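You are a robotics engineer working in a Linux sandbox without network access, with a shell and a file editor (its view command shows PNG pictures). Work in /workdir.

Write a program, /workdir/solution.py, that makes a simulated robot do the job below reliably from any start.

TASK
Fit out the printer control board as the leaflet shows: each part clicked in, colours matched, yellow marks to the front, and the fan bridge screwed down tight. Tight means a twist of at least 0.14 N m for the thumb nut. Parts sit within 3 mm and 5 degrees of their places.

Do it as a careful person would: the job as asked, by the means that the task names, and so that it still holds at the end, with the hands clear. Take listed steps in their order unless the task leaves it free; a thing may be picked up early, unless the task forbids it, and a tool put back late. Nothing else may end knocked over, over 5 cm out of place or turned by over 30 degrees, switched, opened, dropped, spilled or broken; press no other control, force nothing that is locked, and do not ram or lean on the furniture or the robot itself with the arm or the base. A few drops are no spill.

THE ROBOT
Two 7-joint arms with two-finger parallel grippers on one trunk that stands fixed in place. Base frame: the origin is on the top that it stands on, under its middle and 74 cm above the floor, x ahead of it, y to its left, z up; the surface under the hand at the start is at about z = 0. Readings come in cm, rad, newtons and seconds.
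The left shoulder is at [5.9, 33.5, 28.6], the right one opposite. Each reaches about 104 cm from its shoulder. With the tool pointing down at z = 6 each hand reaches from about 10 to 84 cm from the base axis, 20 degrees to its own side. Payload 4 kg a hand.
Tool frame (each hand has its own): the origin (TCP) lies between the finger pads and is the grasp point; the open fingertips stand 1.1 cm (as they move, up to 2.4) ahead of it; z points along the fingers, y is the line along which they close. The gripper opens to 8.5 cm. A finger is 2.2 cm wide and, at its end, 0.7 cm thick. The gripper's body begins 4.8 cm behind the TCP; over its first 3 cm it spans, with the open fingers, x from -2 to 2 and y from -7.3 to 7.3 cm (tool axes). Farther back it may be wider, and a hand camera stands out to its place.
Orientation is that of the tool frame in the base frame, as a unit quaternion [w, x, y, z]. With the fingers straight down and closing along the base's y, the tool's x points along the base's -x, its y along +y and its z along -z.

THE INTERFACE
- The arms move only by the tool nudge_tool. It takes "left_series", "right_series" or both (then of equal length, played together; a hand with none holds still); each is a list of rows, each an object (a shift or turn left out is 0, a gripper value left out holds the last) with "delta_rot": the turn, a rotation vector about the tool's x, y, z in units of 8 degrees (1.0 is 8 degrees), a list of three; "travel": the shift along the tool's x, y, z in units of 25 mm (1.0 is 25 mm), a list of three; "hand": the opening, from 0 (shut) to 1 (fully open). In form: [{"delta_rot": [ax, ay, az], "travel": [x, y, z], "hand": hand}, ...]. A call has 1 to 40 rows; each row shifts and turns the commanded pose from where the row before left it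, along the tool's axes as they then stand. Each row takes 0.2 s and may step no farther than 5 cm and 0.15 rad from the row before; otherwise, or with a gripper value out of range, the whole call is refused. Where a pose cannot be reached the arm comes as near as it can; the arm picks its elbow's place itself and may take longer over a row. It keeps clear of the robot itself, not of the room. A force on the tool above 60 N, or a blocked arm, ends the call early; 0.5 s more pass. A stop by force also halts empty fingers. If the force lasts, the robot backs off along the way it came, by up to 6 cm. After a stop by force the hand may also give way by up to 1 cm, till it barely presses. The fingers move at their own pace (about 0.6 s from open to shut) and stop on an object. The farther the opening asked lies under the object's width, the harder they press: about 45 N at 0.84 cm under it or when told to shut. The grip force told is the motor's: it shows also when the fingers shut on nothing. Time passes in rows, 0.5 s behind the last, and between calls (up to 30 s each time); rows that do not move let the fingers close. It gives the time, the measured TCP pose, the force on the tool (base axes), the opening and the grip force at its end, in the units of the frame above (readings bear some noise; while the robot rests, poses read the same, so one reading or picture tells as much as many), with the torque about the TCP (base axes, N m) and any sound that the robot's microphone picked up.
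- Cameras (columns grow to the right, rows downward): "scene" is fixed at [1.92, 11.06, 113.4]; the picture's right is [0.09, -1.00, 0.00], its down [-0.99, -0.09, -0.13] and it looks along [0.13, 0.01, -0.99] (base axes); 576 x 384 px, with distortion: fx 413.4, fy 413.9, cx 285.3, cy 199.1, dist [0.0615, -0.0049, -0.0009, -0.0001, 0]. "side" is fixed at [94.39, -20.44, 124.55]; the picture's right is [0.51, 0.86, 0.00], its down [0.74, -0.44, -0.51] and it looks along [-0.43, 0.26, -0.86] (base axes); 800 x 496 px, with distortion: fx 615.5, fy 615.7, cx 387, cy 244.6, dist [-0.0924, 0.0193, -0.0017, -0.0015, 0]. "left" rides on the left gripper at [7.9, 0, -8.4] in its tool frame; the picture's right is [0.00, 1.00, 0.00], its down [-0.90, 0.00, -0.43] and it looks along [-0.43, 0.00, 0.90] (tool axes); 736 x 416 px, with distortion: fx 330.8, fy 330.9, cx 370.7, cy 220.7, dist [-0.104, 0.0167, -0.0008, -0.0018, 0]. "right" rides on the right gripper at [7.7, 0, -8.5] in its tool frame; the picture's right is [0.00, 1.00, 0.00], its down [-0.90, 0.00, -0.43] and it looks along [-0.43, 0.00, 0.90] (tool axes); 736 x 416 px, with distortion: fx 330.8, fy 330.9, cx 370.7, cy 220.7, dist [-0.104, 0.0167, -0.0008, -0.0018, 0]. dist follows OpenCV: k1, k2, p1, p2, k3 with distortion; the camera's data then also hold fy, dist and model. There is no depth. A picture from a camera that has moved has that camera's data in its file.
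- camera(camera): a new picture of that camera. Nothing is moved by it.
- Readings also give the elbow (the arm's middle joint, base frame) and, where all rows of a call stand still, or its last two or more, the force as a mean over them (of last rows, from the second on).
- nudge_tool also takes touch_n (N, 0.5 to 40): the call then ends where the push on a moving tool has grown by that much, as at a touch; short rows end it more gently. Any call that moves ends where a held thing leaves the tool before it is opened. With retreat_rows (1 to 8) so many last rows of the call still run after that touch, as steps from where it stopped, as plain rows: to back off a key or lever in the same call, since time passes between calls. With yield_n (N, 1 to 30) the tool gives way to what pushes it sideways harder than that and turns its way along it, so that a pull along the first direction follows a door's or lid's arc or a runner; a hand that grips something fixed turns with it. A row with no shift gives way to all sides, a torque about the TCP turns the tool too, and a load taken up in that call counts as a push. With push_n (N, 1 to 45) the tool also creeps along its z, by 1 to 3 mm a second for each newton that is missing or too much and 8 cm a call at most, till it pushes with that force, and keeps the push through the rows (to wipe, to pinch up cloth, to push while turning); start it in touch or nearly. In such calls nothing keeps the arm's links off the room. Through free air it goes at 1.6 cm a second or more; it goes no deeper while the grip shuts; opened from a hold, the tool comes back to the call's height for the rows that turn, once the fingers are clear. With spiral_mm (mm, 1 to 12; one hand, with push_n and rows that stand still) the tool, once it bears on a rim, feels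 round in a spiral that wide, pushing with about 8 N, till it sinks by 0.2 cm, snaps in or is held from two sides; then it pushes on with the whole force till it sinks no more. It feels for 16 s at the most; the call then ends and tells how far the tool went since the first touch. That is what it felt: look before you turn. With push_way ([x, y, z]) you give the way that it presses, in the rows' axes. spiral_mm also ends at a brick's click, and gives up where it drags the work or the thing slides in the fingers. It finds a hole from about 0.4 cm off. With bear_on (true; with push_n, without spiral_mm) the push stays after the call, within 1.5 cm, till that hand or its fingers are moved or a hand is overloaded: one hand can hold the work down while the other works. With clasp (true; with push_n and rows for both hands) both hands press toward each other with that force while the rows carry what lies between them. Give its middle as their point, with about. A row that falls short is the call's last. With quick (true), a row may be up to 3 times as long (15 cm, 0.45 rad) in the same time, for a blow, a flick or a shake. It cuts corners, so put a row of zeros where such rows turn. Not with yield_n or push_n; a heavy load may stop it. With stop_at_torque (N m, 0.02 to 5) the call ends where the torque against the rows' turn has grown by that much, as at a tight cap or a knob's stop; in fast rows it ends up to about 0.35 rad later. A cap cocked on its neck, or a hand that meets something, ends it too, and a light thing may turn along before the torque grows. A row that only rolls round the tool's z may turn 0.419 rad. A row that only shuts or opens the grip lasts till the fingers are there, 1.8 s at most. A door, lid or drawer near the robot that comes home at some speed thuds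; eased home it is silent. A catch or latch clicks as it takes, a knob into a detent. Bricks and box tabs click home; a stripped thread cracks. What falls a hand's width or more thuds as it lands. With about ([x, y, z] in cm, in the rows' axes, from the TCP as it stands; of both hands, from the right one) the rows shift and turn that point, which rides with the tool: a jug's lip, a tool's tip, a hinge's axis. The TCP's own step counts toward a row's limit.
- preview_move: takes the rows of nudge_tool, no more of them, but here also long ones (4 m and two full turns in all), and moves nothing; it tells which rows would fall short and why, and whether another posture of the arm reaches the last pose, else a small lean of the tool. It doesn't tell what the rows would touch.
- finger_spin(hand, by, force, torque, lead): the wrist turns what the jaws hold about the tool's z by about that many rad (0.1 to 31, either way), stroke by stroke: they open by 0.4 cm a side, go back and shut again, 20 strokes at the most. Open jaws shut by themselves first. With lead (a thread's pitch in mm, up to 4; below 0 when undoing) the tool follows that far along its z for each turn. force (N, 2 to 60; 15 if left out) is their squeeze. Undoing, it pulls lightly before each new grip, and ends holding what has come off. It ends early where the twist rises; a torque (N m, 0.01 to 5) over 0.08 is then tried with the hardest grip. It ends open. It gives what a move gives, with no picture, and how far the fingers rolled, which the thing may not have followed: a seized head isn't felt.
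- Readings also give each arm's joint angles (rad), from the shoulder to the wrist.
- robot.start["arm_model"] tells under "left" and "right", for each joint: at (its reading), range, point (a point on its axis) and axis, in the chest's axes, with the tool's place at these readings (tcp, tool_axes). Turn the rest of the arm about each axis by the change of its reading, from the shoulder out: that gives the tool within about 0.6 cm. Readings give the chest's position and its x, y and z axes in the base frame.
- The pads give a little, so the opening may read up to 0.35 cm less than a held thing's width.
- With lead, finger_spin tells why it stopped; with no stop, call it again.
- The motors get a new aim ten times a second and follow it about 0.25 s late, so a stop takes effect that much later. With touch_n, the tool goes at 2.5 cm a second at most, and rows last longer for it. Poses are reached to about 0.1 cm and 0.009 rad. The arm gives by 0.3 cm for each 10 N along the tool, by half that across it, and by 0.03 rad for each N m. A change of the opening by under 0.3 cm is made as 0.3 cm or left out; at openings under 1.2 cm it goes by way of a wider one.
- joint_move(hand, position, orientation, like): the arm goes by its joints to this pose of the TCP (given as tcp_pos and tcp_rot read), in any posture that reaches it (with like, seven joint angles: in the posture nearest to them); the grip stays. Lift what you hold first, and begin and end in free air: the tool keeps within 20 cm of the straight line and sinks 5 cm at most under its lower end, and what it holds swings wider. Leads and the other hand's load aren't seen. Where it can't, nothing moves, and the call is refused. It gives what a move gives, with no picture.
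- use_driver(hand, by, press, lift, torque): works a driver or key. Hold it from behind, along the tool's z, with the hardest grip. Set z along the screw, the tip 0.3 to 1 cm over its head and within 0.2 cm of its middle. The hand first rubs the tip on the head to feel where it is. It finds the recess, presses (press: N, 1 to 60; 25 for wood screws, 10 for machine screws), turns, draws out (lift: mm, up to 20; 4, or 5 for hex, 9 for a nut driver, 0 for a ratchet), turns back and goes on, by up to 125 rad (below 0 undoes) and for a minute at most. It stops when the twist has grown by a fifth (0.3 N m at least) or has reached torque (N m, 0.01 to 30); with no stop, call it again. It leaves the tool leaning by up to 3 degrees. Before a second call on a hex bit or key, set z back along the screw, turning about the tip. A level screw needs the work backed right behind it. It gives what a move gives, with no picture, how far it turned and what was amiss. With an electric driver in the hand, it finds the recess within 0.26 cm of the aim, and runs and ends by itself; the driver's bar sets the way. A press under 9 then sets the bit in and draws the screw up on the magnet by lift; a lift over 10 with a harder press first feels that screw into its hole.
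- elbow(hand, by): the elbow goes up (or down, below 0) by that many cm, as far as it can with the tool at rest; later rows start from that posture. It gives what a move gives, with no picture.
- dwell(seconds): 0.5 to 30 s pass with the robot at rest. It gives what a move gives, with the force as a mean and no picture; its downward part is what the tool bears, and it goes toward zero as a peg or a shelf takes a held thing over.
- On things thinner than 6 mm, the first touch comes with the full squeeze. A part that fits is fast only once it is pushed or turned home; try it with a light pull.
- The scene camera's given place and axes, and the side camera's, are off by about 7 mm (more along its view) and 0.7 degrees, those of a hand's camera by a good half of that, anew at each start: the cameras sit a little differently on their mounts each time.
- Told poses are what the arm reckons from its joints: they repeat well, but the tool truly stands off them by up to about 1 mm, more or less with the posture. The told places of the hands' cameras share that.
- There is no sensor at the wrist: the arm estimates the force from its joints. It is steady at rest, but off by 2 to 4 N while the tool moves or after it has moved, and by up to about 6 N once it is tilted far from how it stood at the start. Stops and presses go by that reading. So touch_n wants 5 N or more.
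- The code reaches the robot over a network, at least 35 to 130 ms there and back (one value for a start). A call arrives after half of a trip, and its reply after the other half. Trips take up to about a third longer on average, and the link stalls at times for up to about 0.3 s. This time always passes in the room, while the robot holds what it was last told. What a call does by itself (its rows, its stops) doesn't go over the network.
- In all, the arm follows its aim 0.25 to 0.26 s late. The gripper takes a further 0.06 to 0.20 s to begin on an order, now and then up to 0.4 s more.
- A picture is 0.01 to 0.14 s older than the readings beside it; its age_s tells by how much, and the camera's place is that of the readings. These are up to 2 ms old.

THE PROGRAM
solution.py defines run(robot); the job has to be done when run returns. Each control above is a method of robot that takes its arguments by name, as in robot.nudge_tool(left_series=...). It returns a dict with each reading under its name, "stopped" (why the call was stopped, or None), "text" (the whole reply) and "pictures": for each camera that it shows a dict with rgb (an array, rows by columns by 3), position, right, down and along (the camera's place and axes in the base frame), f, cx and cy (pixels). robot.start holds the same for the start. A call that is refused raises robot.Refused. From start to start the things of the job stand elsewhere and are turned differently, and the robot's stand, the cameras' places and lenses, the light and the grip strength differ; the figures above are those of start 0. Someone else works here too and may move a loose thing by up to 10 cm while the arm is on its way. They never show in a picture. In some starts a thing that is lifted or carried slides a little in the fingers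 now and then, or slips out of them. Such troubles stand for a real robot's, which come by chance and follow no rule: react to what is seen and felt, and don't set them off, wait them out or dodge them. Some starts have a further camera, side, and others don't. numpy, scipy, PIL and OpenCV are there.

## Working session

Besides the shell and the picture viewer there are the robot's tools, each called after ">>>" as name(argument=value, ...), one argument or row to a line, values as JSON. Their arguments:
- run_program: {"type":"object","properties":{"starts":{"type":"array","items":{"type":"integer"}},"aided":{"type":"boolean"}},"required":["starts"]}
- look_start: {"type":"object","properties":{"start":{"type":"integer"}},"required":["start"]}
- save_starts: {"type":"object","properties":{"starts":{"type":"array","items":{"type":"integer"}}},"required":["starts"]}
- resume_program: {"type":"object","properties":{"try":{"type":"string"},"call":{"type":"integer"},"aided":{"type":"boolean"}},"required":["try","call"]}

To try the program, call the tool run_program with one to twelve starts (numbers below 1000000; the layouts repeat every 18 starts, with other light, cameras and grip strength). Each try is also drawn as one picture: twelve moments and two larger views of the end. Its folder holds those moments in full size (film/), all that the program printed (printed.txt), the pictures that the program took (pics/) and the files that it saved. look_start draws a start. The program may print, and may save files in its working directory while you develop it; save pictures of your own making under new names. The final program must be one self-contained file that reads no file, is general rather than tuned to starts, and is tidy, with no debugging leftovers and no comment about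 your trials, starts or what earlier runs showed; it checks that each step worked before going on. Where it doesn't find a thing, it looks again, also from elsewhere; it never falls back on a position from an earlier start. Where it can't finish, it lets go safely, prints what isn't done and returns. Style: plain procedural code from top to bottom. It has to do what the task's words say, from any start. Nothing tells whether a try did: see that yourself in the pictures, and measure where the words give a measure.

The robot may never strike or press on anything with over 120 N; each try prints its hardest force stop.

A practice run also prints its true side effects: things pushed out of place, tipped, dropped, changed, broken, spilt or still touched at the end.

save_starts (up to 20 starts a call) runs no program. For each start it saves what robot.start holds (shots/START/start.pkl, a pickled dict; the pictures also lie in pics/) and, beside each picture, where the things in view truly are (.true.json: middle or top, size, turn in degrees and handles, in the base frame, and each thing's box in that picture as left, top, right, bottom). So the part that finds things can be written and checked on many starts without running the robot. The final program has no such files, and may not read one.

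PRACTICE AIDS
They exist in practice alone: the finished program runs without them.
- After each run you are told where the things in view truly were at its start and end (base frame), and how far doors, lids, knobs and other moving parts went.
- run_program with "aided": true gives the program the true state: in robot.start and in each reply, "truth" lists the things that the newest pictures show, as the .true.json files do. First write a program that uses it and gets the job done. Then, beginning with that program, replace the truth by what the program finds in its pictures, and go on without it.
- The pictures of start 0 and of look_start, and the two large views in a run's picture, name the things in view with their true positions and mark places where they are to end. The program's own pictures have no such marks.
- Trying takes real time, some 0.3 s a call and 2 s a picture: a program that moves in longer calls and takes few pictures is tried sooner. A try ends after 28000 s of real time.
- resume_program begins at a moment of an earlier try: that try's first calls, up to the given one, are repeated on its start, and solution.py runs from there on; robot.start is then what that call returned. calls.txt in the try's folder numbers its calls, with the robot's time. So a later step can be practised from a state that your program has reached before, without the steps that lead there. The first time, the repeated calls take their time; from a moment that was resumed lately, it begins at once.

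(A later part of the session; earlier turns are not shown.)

```bash
cd /workdir/dev; cat src/00_head.py src/05_dbg.py src/10_geometry.py src/19_table.py src/20_paints.py src/21_models.py src/22_parts.py
```

```text
"""Fit out the printer control board with two arms and their hand cameras.

Lengths are in cm, angles in rad, and poses are 4 x 4 matrices in the base frame unless their
name says otherwise. A part's own z points up and its yellow mark to -y once it is fitted.
"""
import itertools
from types import SimpleNamespace as Record

import cv2
import numpy as np
from scipy.spatial import ConvexHull
from scipy.spatial.transform import Rotation
import pickle, time, os
T0 = time.time(); LOG = []; CLOCK = [0.0]
def log(*a):
    s = ' '.join(np.array2string(x, precision=2, suppress_small=True, max_line_width=200) if isinstance(x, np.ndarray) else ('%.2f' % x if isinstance(x, (float, np.floating)) else str(x)) for x in a)
    with open('log.txt', 'a') as f: f.write('[%4.0f|%4.0f] %s\n' % (CLOCK[0], time.time() - T0, s))
def log_reply(cell, reply):
    if 'clock' in reply: CLOCK[0] = reply['clock']
    extra = {k: v for k, v in reply.items() if not any(k.endswith(e) for e in ('_tcp_pos', '_tcp_rot', '_contact_force', '_wrist_torque', '_finger_gap', '_gripper_force', 'joint angles', '_elbow')) and k not in ('text', 'clock', 'chest position', 'chest axes', 'truth', 'pictures', 'arm_model') and 'joints allow' not in k and 'mean force' not in k and not k.startswith('stopped in') and v}
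    if extra: log('   reply', extra)
    if reply.get('truth'): cell.truth = reply['truth']
def dump(name, obj):
    with open('dump.pkl', 'ab') as f: pickle.dump((name, CLOCK[0], obj), f)
def packview(v):
    d = dict(vars(v)); d['mount'] = v.mount.copy()
    d['hiders'] = [(dict(vars(t), cache={}), f) for t, f in v.hiders]; d.pop('cache', None)
    return d
def save_cell(cell, name):
    def plain(o, memo={}):
        return o
    robot = cell.robot; cell.robot = None
    seeds = [(h.__dict__.pop('seeds', None), h.__dict__.pop('seed_tools', None)) for h in cell.hands]
    with open(name + '.pkl', 'wb') as f: pickle.dump(cell, f)
    cell.robot = robot
    for h, (a, b) in zip(cell.hands, seeds):
        if a is not None: h.seeds, h.seed_tools = a, b
    log('saved', name, 'calls', CALLS[0])
def load_cell(robot, path):
    cell = pickle.load(open(path, 'rb')); cell.robot = robot
    if robot is not None: note_readings(cell, robot.start)
    return cell
CALLS = [0]


# ---------------------------------------------------------------- geometry

X, Y, Z = np.eye(3)
DEG = np.pi / 180
DOWN = np.diag([-1.0, 1.0, -1.0])


def unit(v):
    return v / np.maximum(np.linalg.norm(v, axis=-1, keepdims=True), 1e-12)


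def turn(vector):
    """Rotation matrices for one rotation vector or many."""
    vector = np.array(vector, float)
    return Rotation.from_rotvec(vector.reshape(-1, 3)).as_matrix().reshape(vector.shape + (3,))


def turn_vector(rot):
    return Rotation.from_matrix(rot.reshape(-1, 3, 3)).as_rotvec().reshape(rot.shape[:-1])


def angle_between(a, b):
    return np.arccos(np.clip(((a * b).sum((-1, -2)) - 1) / 2, -1, 1))


def pose(rot=np.eye(3), at=(0, 0, 0)):
    rot, at = np.asarray(rot), np.asarray(at)
    result = np.zeros(np.broadcast_shapes(rot.shape[:-2], at.shape[:-1]) + (4, 4))
    result[..., :3, :3], result[..., :3, 3], result[..., 3, 3] = rot, at, 1
    return result


def shift(x=0.0, y=0.0, z=0.0):
    return pose(at=(x, y, z))


def twist(six):
    return pose(turn(six[..., 3:6]), six[..., :3])


def inverse(frame):
    rot = np.swapaxes(frame[..., :3, :3], -1, -2)
    return pose(rot, -(rot @ frame[..., :3, 3:])[..., 0])


def carry(frame, points):
    """Points given in a frame, in the axes that the frame stands in."""
    if frame.ndim == 2:
        return points @ frame[:3, :3].T + frame[:3, 3]
    return points @ np.swapaxes(frame[..., :3, :3], -1, -2) + frame[..., None, :3, 3]


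def sphere_points(count):
    k = np.arange(count) + 0.5
    z = 1 - 2 * k / count
    return np.stack([np.sqrt(1 - z * z) * np.cos(2.39996 * k), np.sqrt(1 - z * z) * np.sin(2.39996 * k), z], 1)


def box(paint, x, y, low, high, width, depth):
    return paint, (x, y, (low + high) / 2), (width / 2, depth / 2, (high - low) / 2), False


def rod(paint, x, y, low, high, diameter):
    return paint, (x, y, (low + high) / 2), (diameter / 2, diameter / 2, (high - low) / 2), True


def shape(solids):
    """A rigid thing made of upright boxes and rods, each in one paint."""
    paint, middle, half, is_round = zip(*solids)
    return Record(paint=np.array([PAINT_NAMES.index(p) for p in paint]), middle=np.array(middle, float),
                  half=np.array(half, float), round=np.array(is_round), cache={})


def bounds(thing):
    return (thing.middle - thing.half).min(0), (thing.middle + thing.half).max(0)


def cast(thing, origin, rays):
    """How far each ray goes till it meets the thing, and the solid that it meets (-1 for none)."""
    start = (origin[..., None, :] - thing.middle).astype(np.float32)
    way = np.where(np.abs(rays) < 1e-7, 1e-7, rays)[:, None, :].astype(np.float32)
    half = thing.half.astype(np.float32)
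    centre = [-start[..., k] / way[..., k] for k in range(3)]
    spread = [half[:, k] / np.abs(way[..., k]) for k in range(3)]
    near = np.maximum(centre[0] - spread[0], centre[1] - spread[1])
    far = np.minimum(centre[0] + spread[0], centre[1] + spread[1])
    if thing.round.any():
        ox, oy, dx, dy = start[..., thing.round, 0], start[..., thing.round, 1], way[..., 0], way[..., 1]
        flat = dx * dx + dy * dy
        chord = (flat * half[thing.round, 0] ** 2 - (ox * dy - oy * dx) ** 2) / flat ** 2
        chord = np.sign(chord) * np.sqrt(np.abs(chord))
        near[:, thing.round] = -(ox * dx + oy * dy) / flat - chord
        far[:, thing.round] = -(ox * dx + oy * dy) / flat + chord
    near, far = np.maximum(near, centre[2] - spread[2]), np.minimum(far, centre[2] + spread[2])
    near = np.where((near <= far) & (far > 0), near, np.inf)
    reach = near.min(1)
    return reach, np.where(np.isfinite(reach), near.argmin(1), -1)


def distance_to(thing, points):
    """Signed distance from points in the thing's frame to its surface."""
    offset = np.abs(points[:, None, :].astype(np.float32) - thing.middle.astype(np.float32))
    x, y, z = (offset[..., k] - thing.half[:, k].astype(np.float32) for k in range(3))
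    if thing.round.any():
        x[:, thing.round] = np.hypot(offset[:, thing.round, 0], offset[:, thing.round, 1]) - thing.half[thing.round, 0]
        y[:, thing.round] = -9
    outside = np.sqrt(np.maximum(x, 0) ** 2 + np.maximum(y, 0) ** 2 + np.maximum(z, 0) ** 2)
    return (outside + np.minimum(np.maximum(np.maximum(x, y), z), 0)).min(1)


def cell_middles(half, step):
    count = max(1, int(round(2 * half / step)))
    return (np.arange(count) + 0.5) / count * 2 - 1


# ---------------------------------------------------------------- what things look like

# Each paint in four tones from shade to glare: red, green, blue and its two spreads in hue (per cent).
PAINTS = {
    "wood": ((98, 74, 45, 3, 6), (130, 101, 65, 3, 5), (174, 140, 95, 3, 3), (197, 168, 120, 3, 3)),
    "black": ((2, 1, 1, 16, 6), (12, 10, 8, 16, 16), (31, 27, 25, 10, 15), (72, 66, 61, 9, 21)),
    "white": ((94, 89, 80, 5, 5), (140, 137, 128, 5, 5), (208, 211, 207, 5, 5), (230, 238, 239, 5, 5)),
    "metal": ((75, 72, 68, 7, 10), (113, 113, 112, 5, 5), (186, 186, 184, 5, 5), (247, 262, 277, 5, 5)),
    "grey": ((49, 47, 44, 5, 5), (62, 62, 60, 5, 5), (83, 84, 85, 5, 5), (119, 119, 119, 5, 5)),
    "board": ((4, 41, 11, 15, 7), (10, 58, 22, 17, 7), (32, 77, 41, 14, 7), (164, 188, 174, 6, 5)),
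    "yellow": ((76, 49, 8, 8, 31), (117, 86, 24, 5, 26), (222, 198, 70, 5, 11), (248, 224, 92, 5, 6)),
    "brass": ((73, 40, 3, 9, 28), (104, 71, 15, 9, 22), (177, 135, 43, 5, 10), (261, 242, 112, 5, 11)),
    "red": ((41, 3, 2, 21, 11), (83, 16, 12, 34, 16), (145, 41, 39, 19, 7), (202, 104, 101, 15, 7)),
    "blue": ((5, 8, 30, 18, 19), (18, 28, 63, 31, 27), (45, 68, 131, 15, 12), (92, 111, 172, 6, 7)),
    "purple": ((14, 4, 16, 13, 20), (37, 17, 47, 11, 29), (77, 49, 110, 8, 17), (117, 93, 140, 5, 9)),
    "green": ((9, 32, 4, 36, 18), (21, 63, 22, 33, 9), (49, 119, 56, 11, 6), (71, 142, 78, 7, 5)),
    "orange": ((80, 23, 3, 9, 15), (116, 43, 9, 6, 13), (169, 80, 33, 5, 15), (215, 124, 67, 5, 6)),
    "teal": ((27, 82, 81, 23, 5), (34, 99, 99, 18, 5), (50, 120, 118, 10, 5), (68, 138, 136, 7, 5)),
    "navy": ((11, 11, 17, 9, 14), (19, 20, 28, 5, 15), (38, 37, 45, 6, 12), (79, 78, 85, 5, 20)),
    "pale": ((72, 49, 21, 3, 6), (111, 87, 54, 3, 6), (185, 159, 111, 3, 3), (211, 189, 139, 3, 3)),
    "paper": ((71, 68, 56, 8, 6), (112, 105, 92, 6, 5), (175, 164, 148, 5, 5), (194, 189, 178, 5, 5)),
    "hole": ((6, 0, 0, 19, 5), (17, 3, 1, 33, 11), (41, 9, 1, 37, 25), (63, 55, 51, 17, 20)),
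    "pins": ((29, 13, 2, 15, 17), (56, 36, 13, 6, 25), (118, 88, 42, 5, 18), (218, 190, 107, 5, 9)),
}
PAINT_NAMES = list(PAINTS) + ["vague", "open"]
WOOD, PALE, PINS, VAGUE, OPEN = (PAINT_NAMES.index(p) for p in ("wood", "pale", "pins", "vague", "open"))
PAINT_COLOURS = np.array([tones[2][:3] for tones in PAINTS.values()] + [(128, 128, 128)] * 2) / 255
LEVELS = 56


def hue_and_light(colours):
    red, green, blue = np.moveaxis(np.log(colours + 0.06), -1, 0)
    return np.stack([red - green, blue - green, (red + green + blue) / 3], -1).astype(np.float32)


def paint_table():
    """The likelihood of every colour under each paint."""
    levels = 1.5 * ((np.arange(LEVELS) + 0.5) / LEVELS) ** 2
    colours = hue_and_light(np.stack(np.meshgrid(levels, levels, levels, indexing="ij"), -1)).T.copy()
    table = []
    for tones in np.array(list(PAINTS.values())):
        stops = np.c_[hue_and_light(tones[:, :3] / 255), tones[:, 3:] / 100]
        stops = np.c_[stops, np.full(4, 0.06 + 0.05 * np.ptp(stops[:, 2]))].astype(np.float32)
        total = 0
        for tone in np.concatenate([np.linspace(a, b, 4) for a, b in zip(stops, stops[1:])]):
            near = 1 / (1 + sum(((colours[k] - tone[k]) / tone[3 + k]) ** 2 for k in range(3)) / 5)
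            total = total + (near * near) ** 2 / tone[3:].prod() / 12
        table.append(total.T)
    return np.stack(table + [np.mean(table, 0) + 1] * 2, -1).astype(np.float32)


PAINT_TABLE = paint_table()


def paint_odds(colours):
    index = (np.sqrt(np.clip(colours / 1.5, 0, 0.999)) * LEVELS).astype(int)
    return PAINT_TABLE[index[..., 0], index[..., 1], index[..., 2]]


def finger_tip(gap):
    """How far the fingertips stand ahead of the TCP."""
    return np.sqrt(5.75 ** 2 - (gap / 2 - 0.55) ** 2) - 3.32


def finger_shape(gap):
    tip, face = finger_tip(gap), gap / 2
    solids = [box("vague", 0, 0, -9, -4.8, 5, 9)]
    for side in (-1, 1):
        solids += [box("black", 0, side * (face + 0.06), tip - 3.75, tip, 2.2, 0.12),
                   box("grey", 0, side * (face + 0.41), tip - 3.75, tip, 2.2, 0.58),
                   box("vague", 0, side * (face + 1.0), tip - 4, tip - 0.6, 1.5, 0.6),
                   box("vague", 0, side * (face + 1.7), tip - 8, tip - 3.6, 3.6, 4.2)]
    return shape(solids)


BOARD_HEIGHT = 1.6
SOCKET_TOP = 0.82
STUD_TOP = 4.75
DRIVER_PLACES = {"purple": -5.7, "red": -1.9, "blue": 1.9, "white": 5.7}


def board_shape():
    solids = [box("board", 0, 0, -0.16, 0, 21, 13), box("vague", 0, 0, -0.95, -0.16, 20, 12),
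              box("grey", 0, 0, -BOARD_HEIGHT, -0.95, 23, 14.6), box("vague", 0, 0, -BOARD_HEIGHT, -0.952, 27.4, 2.4),
              box("yellow", -1.4, -5.95, 0, 0.004, 4.6, 0.8),
              box("vague", 3.4, -4.8, 0, 1.0, 2.3, 1.06), box("vague", 7.8, -4.8, 0, 1.002, 1.52, 0.8),
              box("orange", 7.8, -4.8, 0, 1.0, 1.78, 1.06)]
    for colour, x in DRIVER_PLACES.items():
        solids += [box("black", x + side * 0.64, 3.8, 0, SOCKET_TOP, 0.48, 2.27) for side in (-1, 1)]
        solids += [box("white" if colour == "white" else "vague", x, 1.9, 0, 0.004, 2.0, 1.1),
                   rod("black", x, 5.8, 0, 0.71, 0.55), rod("white", x, 5.8, 0.71, 0.72, 0.55)]
    for side in (-1, 1):
        solids += [box("black", -1.4 + side * 0.762, -2.2, 0, SOCKET_TOP, 0.49, 4.03),
                   box("black", 3.0 + side * 0.505, -0.8, 0, SOCKET_TOP, 0.56, 1.48),
                   box("black", -7.2, -2.6 + side * 1.8, 0, SOCKET_TOP, 2.0, 0.65),
                   box("vague", -9.2, -2.6 + side * 1.8, 0, 0.004, 2.0, 1.1),
                   rod("vague", side * 9.2, 3.8, 0, STUD_TOP, 0.5), rod("vague", side * 12.7, 0, -0.95, -0.65, 0.95)]
    solids += [box("black", x, y, 0, 0.1, width, depth) for x, y, width, depth in (
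        (-4.4, 0.2, 0.6, 0.5), (-4.4, -2.2, 0.8, 1.4), (6.2, 0.4, 1.0, 0.4), (7.8, -1.2, 1.2, 1.2))]
    return shape(solids)


def holder_shape():
    solids = [box("white", 0, 0, 0, 0.58, 19, 10)] + [rod("white", x, 2.6, 0.58, 1.8, 0.5) for x in (-7.15, -2.38)]
    for x, width, depth, height in ((-7.15, 2.2, 0.82, 1.25), (-2.38, 2.2, 0.82, 1.25),
                                    (2.4, 2.58, 1.36, 1.46), (7.12, 2.0, 1.36, 1.46)):
        solids += [box("white", x, -2.6, 0.58, height, width, depth),
                   box("grey", x, -2.6, 0.58, height + 0.003, width - 0.42, depth - 0.42)]
    return shape(solids)


BOARD, HOLDER = board_shape(), holder_shape()
TABLE = shape([box("wood", 0, 0, -5, 0, 900, 900)])
REST = shape([box("pale", 0, 0, 0, 0.4, 13, 1.1)] + [box("pale", x, 0, 0, 1.38, 1, 5.2) for x in (-7, 7)])
LEAFLET = shape([box("paper", 0, 0.2, 0, 29, 42, 0.4)])
LEAFLET_FOOT = shape([box("paper", 0, 9.65, 0, 0.5, 42, 19.3)] +
                     [box("paper", 0, 10.5 + 0.3 * z, z, z + 4, 34, 15 - 0.6 * z) for z in (0, 4, 8, 12)])
LEAFLET_LEAN = pose(turn(-29.4 * DEG * X), (0, 0, 0.6))


def driver_shape(paint):
    solids = [box(paint, 0, 0, 0.25, 0.41, 1.52, 2.04), box(paint, 0, 0.25, 0.41, 1.7, 0.92, 1.2),
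              box("yellow", 0, -0.84, 0.41, 0.43, 1.0, 0.3)]
    for x in (-0.635, 0.635):
        solids += [box("black", x, 0, 0, 0.25, 0.25, 2.04), box("pins", x, 0, -0.6, 0, 0.07, 1.85)]
    return shape(solids)


def relay_shape():
    return shape([box("black", 0, 0, 0, 1.6, 1.58, 1.99), box("yellow", 0, -0.78, 1.6, 1.62, 1.4, 0.3),
                  box("vague", 0, 0.15, 1.6, 1.61, 1.3, 1.0)] +
                 [box("metal", x, 0, -0.63, 0, 0.06, 1.0) for x in (-0.505, 0.505)])


def processor_shape():
    solids = [box("navy", 0, 0, 0.25, 0.41, 1.8, 4.4), box("yellow", 0, -2.0, 0.41, 0.43, 1.2, 0.3),
              box("metal", 0, 0.6, 0.41, 0.68, 1.18, 1.53), box("metal", 0, 1.92, 0.41, 0.66, 0.7, 0.65)]
    for x in (-0.762, 0.762):
        solids += [box("black", x, 0, 0, 0.25, 0.25, 3.81), box("pins", x, 0, -0.6, 0, 0.07, 3.63),
                   box("vague", x, 0, 0.41, 0.45, 0.16, 3.7)]
    return shape(solids)


def fuse_shape(paint):
    return shape([box(paint, 0, 0, 0, 1.12, 1.85, 0.38), box(paint, 0, 0, 1.12, 1.3, 1.91, 0.51)] +
                 [box("metal", x, 0, -0.64, 0, 0.5, 0.07) for x in (-0.46, 0.46)])


def terminal_shape(paint, width):
    return shape([box(paint, 0, 0, 0, 1.39, width, 1.4), box(paint, 0, 0, -0.81, 0, width - 0.18, 0.6),
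                  box("yellow", 0, -0.52, 1.39, 1.41, width - 0.2, 0.27),
                  box("vague", 0, 0.1, 1.39, 1.4, width - 0.25, 0.35)])


def ring_shape(paint, height, diameter):
    return shape([rod(paint, 0, 0, 0, height, diameter), rod("hole", 0, 0, -0.003, height + 0.003, 0.65)])


def bridge_shape():
    solids = [box("teal", 0, 0, 0, 0.4, 20.6, 4.4)]
    for side in (-1, 1):
        solids += [box("black", side * 3.8, 0, 0.4, 1.4, 4, 4), rod("white", side * 3.8, 0, 1.4, 1.41, 1.3),
                   rod("hole", side * 9.2, 0, -0.003, 0.403, 0.74)]
    return shape(solids)
```

```bash
cd /workdir/dev; cat src/30_camera.py src/31_edges.py src/32_regions.py src/34_locate.py
```

```text
# ---------------------------------------------------------------- pictures

def make_view(picture, mount):
    """A picture with its camera's data. mount is the shared correction of that camera's place."""
    axes = np.stack([picture[k] for k in ("right", "down", "along")], 1)
    told = pose(Rotation.from_matrix(axes).as_matrix(), np.array(picture["position"], float))
    return Record(image=np.ascontiguousarray(picture["rgb"]), told=told, mount=mount, hiders=[],
                  focal=np.array([picture["f"], picture.get("fy", picture["f"])], float),
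                  centre=np.array([picture["cx"], picture["cy"]], float),
                  lens=np.array(picture.get("dist", np.zeros(5)), float))


def table_gain(image, usual, tolerance):
    """Factors that bring the wood in a picture to its true colour; the usual ones if it shows too little wood."""
    tint = np.log((image[::3, ::3].reshape(-1, 3) + 0.5) * usual / PAINT_COLOURS[WOOD])
    wood = tint[(np.abs(tint - tint[:, 1:2]).max(1) < tolerance) & (tint[:, 1] > -0.7)]
    if len(wood) < 0.06 * len(tint):
        return usual.astype(np.float32)
    return (usual / np.exp(np.median(wood - wood[:, 1:2], 0) + np.percentile(wood[:, 1], 60))).astype(np.float32)


def camera_pose(view):
    return view.told @ twist(view.mount)


def project(view, points, camera=None):
    """Pixels and depths of base-frame points."""
    camera = camera_pose(view) if camera is None else camera
    seen = (points - camera[:3, 3]) @ camera[:3, :3]
    depth = seen[..., 2]
    x, y = (np.clip(seen[..., k] / np.maximum(depth, 1e-3), -1.8, 1.8) for k in (0, 1))
    k1, k2, p1, p2, k3 = view.lens
    r2 = x * x + y * y
    gain = 1 + r2 * (k1 + r2 * (k2 + r2 * k3))
    bent = np.stack([x * gain + 2 * p1 * x * y + p2 * (r2 + 2 * x * x),
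                     y * gain + 2 * p2 * x * y + p1 * (r2 + 2 * y * y)], -1)
    return bent * view.focal + view.centre, depth


def pixel_rays(view, pixels):
    matrix = np.array([[view.focal[0], 0, view.centre[0]], [0, view.focal[1], view.centre[1]], [0, 0, 1]])
    flat = cv2.undistortPoints(np.asarray(pixels, float).reshape(-1, 1, 2), matrix, view.lens)[:, 0]
    return unit(np.c_[flat, np.ones(len(flat))]) @ camera_pose(view)[:3, :3].T


def in_picture(view, pixel, depth, margin):
    size = np.array(view.image.shape[1::-1]) - 1
    return (depth > 1) & (pixel >= margin).all(-1) & (pixel <= size - margin).all(-1)


def sample(image, pixel):
    return cv2.remap(image, pixel.astype(np.float32), None, cv2.INTER_LINEAR,
                     borderMode=cv2.BORDER_REPLICATE).astype(np.float32)


def edge_points(thing, eye, step):
    """Points on the outlines of the thing's solids as seen from an eye: solid, place in it, direction."""
    solids, places, directions = [], [], []
    for k, half in enumerate(thing.half):
        if thing.round[k]:
            angle = np.pi * cell_middles(np.pi * half[0], min(step, half[0]))
            ring = np.stack([np.cos(angle), np.sin(angle), 0 * angle], 1)
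            lines = [(ring + side * Z, np.cross(Z, ring)) for side in (-1, 1)]
            across = unit(np.cross(Z, eye - thing.middle[k] + 1e-6 * X))
            lines += [(side * across + cell_middles(half[2], step)[:, None] * Z, Z) for side in (-1, 1)]
        else:
            lines = [(cell_middles(half[i], step)[:, None] * a + s * b + t * c, a)
                     for i, (a, b, c) in enumerate(((X, Y, Z), (Y, Z, X), (Z, X, Y))) if half[i] > 0.1
                     for s in (-1, 1) for t in (-1, 1)]
        for place, direction in lines:
            solids.append(np.full(len(place), k))
            places.append(place)
            directions.append(np.broadcast_to(direction, place.shape))
    return np.concatenate(solids), np.concatenate(places), np.concatenate(directions)


def paint_along(thing, frame, eye, rays, hiders):
    """Range and paint that each ray meets first; hiders are (thing, pose) pairs, and OPEN is none."""
    reach, paint = np.full(len(rays), np.inf), np.full(len(rays), OPEN)
    own = np.zeros(len(rays), bool)
    for k, (other, other_frame) in enumerate([(thing, frame)] + list(hiders)):
        low, high = bounds(other)
        middle, radius = carry(other_frame, (low + high) / 2) - eye, np.linalg.norm(high - low) / 2
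        near = np.flatnonzero(middle @ middle - np.maximum(rays @ middle, 0) ** 2 < radius ** 2)
        if len(near):
            far, solid = cast(other, carry(inverse(other_frame), eye), rays[near] @ other_frame[:3, :3])
            hit = far < reach[near]
            reach[near[hit]], paint[near[hit]], own[near[hit]] = far[hit], other.paint[solid[hit]], k == 0
    return reach, paint, own


def match_edges(view, thing, frame, search, step, hiders):
    """Pair points on the thing's colour edges with the nearest fitting edge in the picture."""
    camera = camera_pose(view)
    eye = camera[:3, 3]
    solid, place, direction = edge_points(thing, carry(inverse(frame), eye), step)
    local = thing.middle[solid] + thing.half[solid] * place
    points = carry(frame, local)
    pixel, depth = project(view, points, camera)
    keep = in_picture(view, pixel, depth, search + 3)
    keep[keep] = paint_along(thing, frame, eye, unit(points[keep] - eye), hiders)[0] > \
        np.linalg.norm(points[keep] - eye, axis=1) - 0.04
    solid, place, local, points, pixel, depth = (a[keep] for a in (solid, place, local, points, pixel, depth))
    direction = direction[keep] @ frame[:3, :3].T
    sideways = unit(np.cross(points - eye, direction)) * depth[:, None] / view.focal[0]
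    sides = [paint_along(thing, frame, eye, unit(points + by * sideways - eye), hiders)
             for by in (-2.0, -0.7, 0.7, 2.0)]
    before, after = sides[1][1], sides[2][1]
    bend = np.minimum(sides[0][0], 999) + np.minimum(sides[3][0], 999) - 2 * np.linalg.norm(points - eye, axis=1)
    crease = sides[1][2] & sides[2][2] & (np.abs(bend) > 2 * depth / view.focal[0])
    keep = ((before != after) | crease) & (sides[0][1] == before) & (sides[3][1] == after)
    keep &= (sides[1][2] | (before == OPEN)) & (sides[2][2] | (after == OPEN)) | \
        (sides[1][2] & (sides[2][0] > sides[1][0])) | (sides[2][2] & (sides[1][0] > sides[2][0]))
    keep &= ~np.isin(before, (PINS, VAGUE)) & ~np.isin(after, (PINS, VAGUE))
    if not keep.any():
        return None
    solid, place, local, points, pixel, direction, sideways, before, after = (
        a[keep] for a in (solid, place, local, points, pixel, direction, sideways, before, after))
    along = unit(project(view, points + 0.01 * direction, camera)[0] - pixel)
    normal = np.stack([-along[:, 1], along[:, 0]], 1)
    normal *= np.sign(((project(view, points + sideways, camera)[0] - pixel) * normal).sum(1))[:, None]
    offsets = np.arange(-search - 2, search + 2.1, 0.5)
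    line = pixel[:, None] + offsets[:, None] * normal[:, None]
    profile = sum(sample(view.image, line + by * along[:, None]) for by in (-1, 0, 1)) * view.gain / 3
    first = np.where((before == OPEN)[:, None], profile[:, :3].mean(1), PAINT_COLOURS[before])
    second = np.where((after == OPEN)[:, None], profile[:, -3:].mean(1), PAINT_COLOURS[after])
    crease = before == after
    profile = profile ** 2 / (profile.max(1, keepdims=True) + profile.min(1, keepdims=True) + 0.01)
    rise = ((profile[:, 4:] - profile[:, :-4]) * unit(second - first * ~crease[:, None])[:, None]).sum(2)
    rise[crease] = np.abs(rise[crease])
    offsets = offsets[2:-2]
    peaks = (rise[:, 1:-1] >= rise[:, :-2]) & (rise[:, 1:-1] > rise[:, 2:])
    best = (np.where(peaks, rise[:, 1:-1], 0) * np.exp(-0.5 * (offsets[1:-1] / search) ** 2)).argmax(1) + 1
    row = np.arange(len(best))
    left, top, right = rise[row, best - 1], rise[row, best], rise[row, best + 1]
    found = offsets[best] + 0.25 * (left - right) / np.minimum(left - 2 * top + right, -1e-6)
    weight = np.where(peaks[row, best - 1], np.clip((top - 0.02) / 0.12, 0, 1), 0)
    return Record(view=view, solid=solid, place=place, local=local, normal=normal, weight=weight, crease=crease,
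                  target=(pixel * normal).sum(1) + np.clip(found, -search - 1, search + 1))


def edge_errors(match, frame, camera):
    return (project(match.view, carry(frame, match.local), camera)[0] * match.normal).sum(1) - match.target


def solve(errors, weight, start, spread, scale, mean=0.0):
    """Robust least squares for pixel errors, with a normal prior of the given spread on each unknown."""
    value = np.array(start, float)
    base = errors(value)
    slope = np.stack([(errors(value + 1e-4 * e) - base) / 1e-4 for e in np.eye(len(value))], 1)
    change = np.zeros(len(value))
    for soft in (3 * scale, 2 * scale, scale, scale, scale):
        trust = weight / (1 + ((base + slope @ change) / soft) ** 2) ** 2
        change = -np.linalg.solve(slope.T @ (trust[:, None] * slope) + np.diag(1 / np.square(spread)),
                                  slope.T @ (trust * base) + (value - mean) / np.square(spread))
    return value + change


def fit_edges(thing, frame, views, searches, step, spread=(0.5, 0.5, 0.5, 0.2, 0.2, 0.2), axes=None, known=()):
    """Refine a pose till the thing's edges lie on those in the views. Gives it with the last matches.

    The spread tells how far it may shift along and turn about the axes, its own if none are given."""
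    hinge = pose(frame[:3, :3] if axes is None else axes, carry(frame, np.mean(bounds(thing), 0)))
    rest, change, matches = inverse(hinge) @ frame, np.zeros(6), []
    for search in searches:
        matches = [m for m in (match_edges(v, thing, frame, search, step, v.hiders + list(known)) for v in views) if m]
        if not matches:
            break
        cameras = [camera_pose(m.view) for m in matches]
        change = solve(lambda six: np.concatenate([edge_errors(m, hinge @ twist(six) @ rest, c)
                                                   for m, c in zip(matches, cameras)]),
                       np.concatenate([m.weight for m in matches]), change, np.array(spread), 0.3 * search + 0.2)
        frame = hinge @ twist(change) @ rest
    return frame, matches


def edge_agreement(matches, frame):
    """The share of the expected edge points that have a clear edge within a pixel."""
    if not matches:
        return 0.0
    agree = np.concatenate([(m.weight * (np.abs(edge_errors(m, frame, camera_pose(m.view))) < 1))[~m.crease]
                            for m in matches])
    return float(agree.sum() / (len(agree) + 1))


def directions_index(ways):
    """The cell of a 24 x 12 grid on the sphere that each direction falls into."""
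    around = (np.arctan2(ways[..., 1], ways[..., 0]) / (2 * np.pi) % 1 * 24).astype(int) % 24
    return around * 12 + (np.arccos(np.clip(ways[..., 2], -1, 1)) / np.pi * 11.999).astype(int)


def surface_of(thing):
    """Points over the thing's surface, their paints, and the area that each shows in each direction."""
    if "surface" in thing.cache:
        return thing.cache["surface"]
    low, high = bounds(thing)
    step = np.sqrt(((high - low) * np.roll(high - low, 1)).sum() / 200)
    points, normals, areas, paints = [], [], [], []
    for paint, middle, half, is_round in zip(thing.paint, thing.middle, thing.half, thing.round):
        for axis in (2,) if is_round else range(3):
            first, second = np.eye(3)[[axis - 1, axis - 2]] * half
            grid = np.array(list(itertools.product(cell_middles(first.max(), step), cell_middles(second.max(), step))))
            area = 4 * first.max() * second.max() / len(grid)
            grid = grid[np.linalg.norm(grid, axis=1) < (1 if is_round else 2)]
            for normal in np.eye(3)[axis] * [[-1], [1]]:
                points.append(middle + normal * half + grid @ np.array([first, second]))
                normals.append(np.tile(normal, (len(grid), 1)))
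                areas.append(np.full(len(grid), area))
        if is_round:
            grid = np.array(list(itertools.product(cell_middles(np.pi * half[0], step), cell_middles(half[2], step))))
            normals.append(np.c_[np.cos(np.pi * grid[:, 0]), np.sin(np.pi * grid[:, 0]), np.zeros(len(grid))])
            points.append(middle + (normals[-1] + grid[:, 1:] * Z) * half)
            areas.append(np.full(len(grid), 4 * np.pi * half[0] * half[2] / len(grid)))
        paints += [paint] * (sum(map(len, points)) - len(paints))
    points, normals, areas, paints = (*map(np.concatenate, (points, normals, areas)), np.array(paints))
    outer = (distance_to(thing, points + 0.002 * normals) > 0) & (paints != VAGUE) & (areas > 0.1 * step ** 2)
    points, normals, areas, paints = points[outer], normals[outer], areas[outer], paints[outer]
    shown = []
    for around, down in itertools.product((np.arange(24) + 0.5) * np.pi / 12, (np.arange(12) + 0.5) * np.pi / 12):
        way = np.array([np.cos(around) * np.sin(down), np.sin(around) * np.sin(down), np.cos(down)])
        free = cast(thing, points + 0.002 * normals, np.tile(way, (len(points), 1)))[1] < 0
        shown.append(free * areas * np.maximum(normals @ way, 0))
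    thing.cache["surface"] = points.astype(np.float32), paints, np.array(shown, np.float32)
    return thing.cache["surface"]


def evidence(view, centre, radius, known):
    """A close-up of the view around a point, telling for each paint how much better than the known
    things it explains each pixel, and how far off those things are."""
    eye = camera_pose(view)[:3, 3]
    distance, way = np.linalg.norm(centre - eye), unit(centre - eye)
    across = unit(np.cross(camera_pose(view)[:3, 1], way))
    axes = np.stack([across, np.cross(way, across), way], 1)
    span = radius / np.sqrt(max(distance ** 2 - radius ** 2, 0.3 * distance ** 2))
    size = int(np.clip(2 * span * view.focal[0], 24, 110))
    line = span * cell_middles(size / 2, 1)
    rays = unit(np.stack([*np.meshgrid(line, line), np.ones((size, size))], -1)) @ axes.T
    pixel, depth = project(view, eye + distance * rays)
    reach, paint, _ = paint_along(TABLE, pose(), eye, rays.reshape(-1, 3), view.hiders + known)
    reach = np.where(in_picture(view, pixel, depth, 1).ravel(), reach * (rays @ way).ravel(), 0)
    gain = cv2.GaussianBlur(gain_over(view, pixel, paint).reshape(size, size, -1), (0, 0), 0.7).reshape(size * size, -1)
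    return Record(camera=inverse(pose(axes, eye)), size=size, focal=size / 2 / span, gain=gain,
                  reach=reach.astype(np.float32), weight=min(1.0, 22 / distance) ** 2,
                  share=(reach.reshape(size, size)[size // 3:-size // 3, size // 3:-size // 3] > distance - radius).mean())


def region_score(thing, frames, closeups):
    """For each pose, the evidence over the area that the thing would show, and that area."""
    points, paints, shown = surface_of(thing)
    total, area = np.zeros(len(frames)), np.zeros(len(frames))
    middle = np.mean(bounds(thing), 0)
    for closeup in closeups:
        seen = (closeup.camera @ frames).astype(np.float32)
        x, y, depth = (seen[:, k, :3] @ points.T + seen[:, k, 3:] for k in range(3))
        column, row = (np.clip(v * closeup.focal / np.maximum(depth, 1) + closeup.size / 2, 0, closeup.size - 1)
                       .astype(np.int32) for v in (x, y))
        index = row * closeup.size + column
        weight = shown[directions_index(unit(inverse(seen)[:, :3, 3] - middle))] * (closeup.reach[index] > depth - 0.3)
        total += closeup.weight * (weight * closeup.gain[index, paints]).sum(1)
        area += closeup.weight * weight.sum(1)
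    return total, area


def climb(score, frames, pivot, spread, keep, rounds=9, tries=14):
    """Improve many poses by ever smaller random shifts and turns (base axes), dropping the weaker ones."""
    random = np.random.default_rng(2)
    values = score(frames)
    counts = np.geomspace(len(frames), min(keep, len(frames)), rounds).round().astype(int)
    for count, scale in zip(counts, np.geomspace(1, 0.15, rounds)):
        best = np.argsort(-values)[:count]
        frames, values = frames[best], values[best]
        steps = random.normal(size=(count, tries * max(1, 12 // count), 6)) * np.array(spread) * scale
        steps[:, ::2, 3:] *= 0.3
        rots = turn(steps[..., 3:]) @ frames[:, None, :3, :3]
        moved = pose(rots, carry(frames, pivot[None]) + steps[..., :3] - rots @ pivot)
        scores = score(moved.reshape(-1, 4, 4)).reshape(count, -1)
        better = scores.max(1) > values
        frames[better], values[better] = moved[np.arange(count), scores.argmax(1)][better], scores.max(1)[better]
    order = np.argsort(-values)
    return frames[order], values[order]


def middle_of(thing):
    return np.mean(bounds(thing), 0)


def turn_onto(a, b):
    """The least turn that takes one direction onto another."""
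    axis = np.cross(a, b)
    if np.linalg.norm(axis) < 1e-6:
        axis = 1e-9 * np.cross(a, np.eye(3)[np.abs(a).argmin()])
    return turn(unit(axis) * np.arccos(np.clip(a @ b, -1, 1)))


def resting_ways(thing):
    """The directions in the thing's frame that may point down when it rests on a level top."""
    if "ways" not in thing.cache:
        hull = ConvexHull(corners_of(thing))
        ways = []
        for normal in hull.equations[:, :3]:
            face = hull.simplices[hull.equations[:, :3] @ normal > 0.9999]
            plane = turn_onto(normal, Z)[:2].T
            outline = cv2.convexHull((hull.points[face.ravel()] @ plane).astype(np.float32))
            if cv2.pointPolygonTest(outline, tuple(middle_of(thing) @ plane), True) > 0.02 and \
                    all(normal @ way < 0.999 for way in ways):
                ways.append(normal)
        thing.cache["ways"] = np.array(ways)
    return thing.cache["ways"]


def corners_of(thing):
    square = np.array(list(itertools.product((-1, 1), repeat=3)))
    circle = np.array([(np.cos(a), np.sin(a), z) for a in np.arange(24) * np.pi / 12 for z in (-1, 1)])
    return np.concatenate([middle + half * (circle if is_round else square)
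                           for middle, half, is_round in zip(thing.middle, thing.half, thing.round)
                           if half[2] > 0.03])


def distinct(thing, frames, count):
    """The first few of the poses that differ from each other."""
    kept = []
    for frame in frames:
        if len(kept) < count and not any(is_like(thing, frame, other, 0.5, 0.45) for other in kept):
            kept.append(frame)
    return kept


def is_like(thing, a, b, distance, angle):
    """Whether two poses put a thing in the same place, a ring's turn about its axis aside."""
    apart = np.arccos(min(1, abs(a[:3, 2] @ b[:3, 2]))) if thing.round.all() else angle_between(a[:3, :3], b[:3, :3])
    return apart < angle and np.linalg.norm(carry(a, middle_of(thing)) - carry(b, middle_of(thing))) < distance


def search_part(thing, views, centre, slack, known):
    """A few likely poses of a small thing near a point, by its colours alone, with their scores."""
    middle = middle_of(thing)
    radius = np.linalg.norm(bounds(thing)[1] - middle)
    closeups = [evidence(view, centre, radius + 1.5 * slack + 0.5, known) for view in views]
    corners = corners_of(thing).astype(np.float32)

    def score(frames):
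        sunk = np.maximum(-(frames[:, 2, :3].astype(np.float32) @ corners.T).min(1) - frames[:, 2, 3] - 0.1, 0)
        return region_score(thing, frames, closeups)[0] - 10 * sunk ** 2 * len(views)

    downs = np.r_[np.eye(3), -np.eye(3)] if not thing.round.all() else np.array([-Z, X, unit(X - Z)])
    rots = (yaws(14)[:, None] @ np.array([turn_onto(down, -Z) for down in downs])).reshape(-1, 3, 3)
    frames, values = climb(score, pose(rots, centre - rots @ middle), middle,
                           [0.6 * slack, 0.6 * slack, 0.4, 0.3, 0.3, 0.3], 8, 9, 10)
    return distinct(thing, frames[values > values[0] - 0.2 * abs(values[0]) - 0.1], 3), closeups


def settled(thing, frame, known):
    """The pose close by in which the thing rests on the level top under it, or None."""
    ways, middle = resting_ways(thing) @ frame[:3, :3].T, middle_of(thing)
    rot = turn_onto(ways[ways[:, 2].argmin()], -Z) @ frame[:3, :3]
    level = pose(rot, carry(frame, middle) - rot @ middle)
    above = carry(frame, middle) + 0.5 * Z
    top = above[2] - paint_along(TABLE, pose(), above, -Z[None], known)[0][0]
    drop = carry(level, corners_of(thing))[:, 2].min() - top
    return shift(z=-drop) @ level if abs(drop) < 0.6 else None


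def judge(thing, frame, matches, closeups):
    """How well a pose fits: its colours, for each unit of the area that the thing usually shows, and its edges."""
    usual = surface_of(thing)[2].sum(1).mean() * sum(c.weight * c.share for c in closeups)
    colours, edges = region_score(thing, frame[None], closeups)[0][0] / (usual + 1e-6), edge_agreement(matches, frame)
    return Record(frame=frame, matches=matches, colours=colours, edges=edges, value=colours + 1.5 * edges,
                  amount=colours * surface_of(thing)[2].sum(1).mean())


def edge_step(thing):
    return np.linalg.norm(np.subtract(*bounds(thing))) / 45 + 0.04


def polish(thing, frame, views, closeups, known):
    """The better of the free and the resting fit from a pose."""
    step = edge_step(thing)
    free = judge(thing, *fit_edges(thing, frame, views, (4, 2, 2), step, known=known), closeups)
    level = settled(thing, free.frame, known)
    if level is None:
        return free
    resting = judge(thing, *fit_edges(thing, level, views, (4, 2, 2), step, FLAT * 0.5 + 1e-5, np.eye(3), known), closeups)
    resting.value += 0.2
    return max(free, resting, key=lambda fit: fit.value)


def half_turned(frame):
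    return frame @ pose(turn(np.pi * Z))


def locate_part(thing, views, centre, slack, known, earlier):
    """The best fit of a small thing near a point, where it had an earlier pose."""
    guesses, closeups = search_part(thing, views, centre, slack, known)
    best = max((polish(thing, guess, views, closeups, known) for guess in guesses + [earlier]), key=lambda fit: fit.value)
    return max(best, polish(thing, half_turned(best.frame), views, closeups, known), key=lambda fit: fit.value)
```

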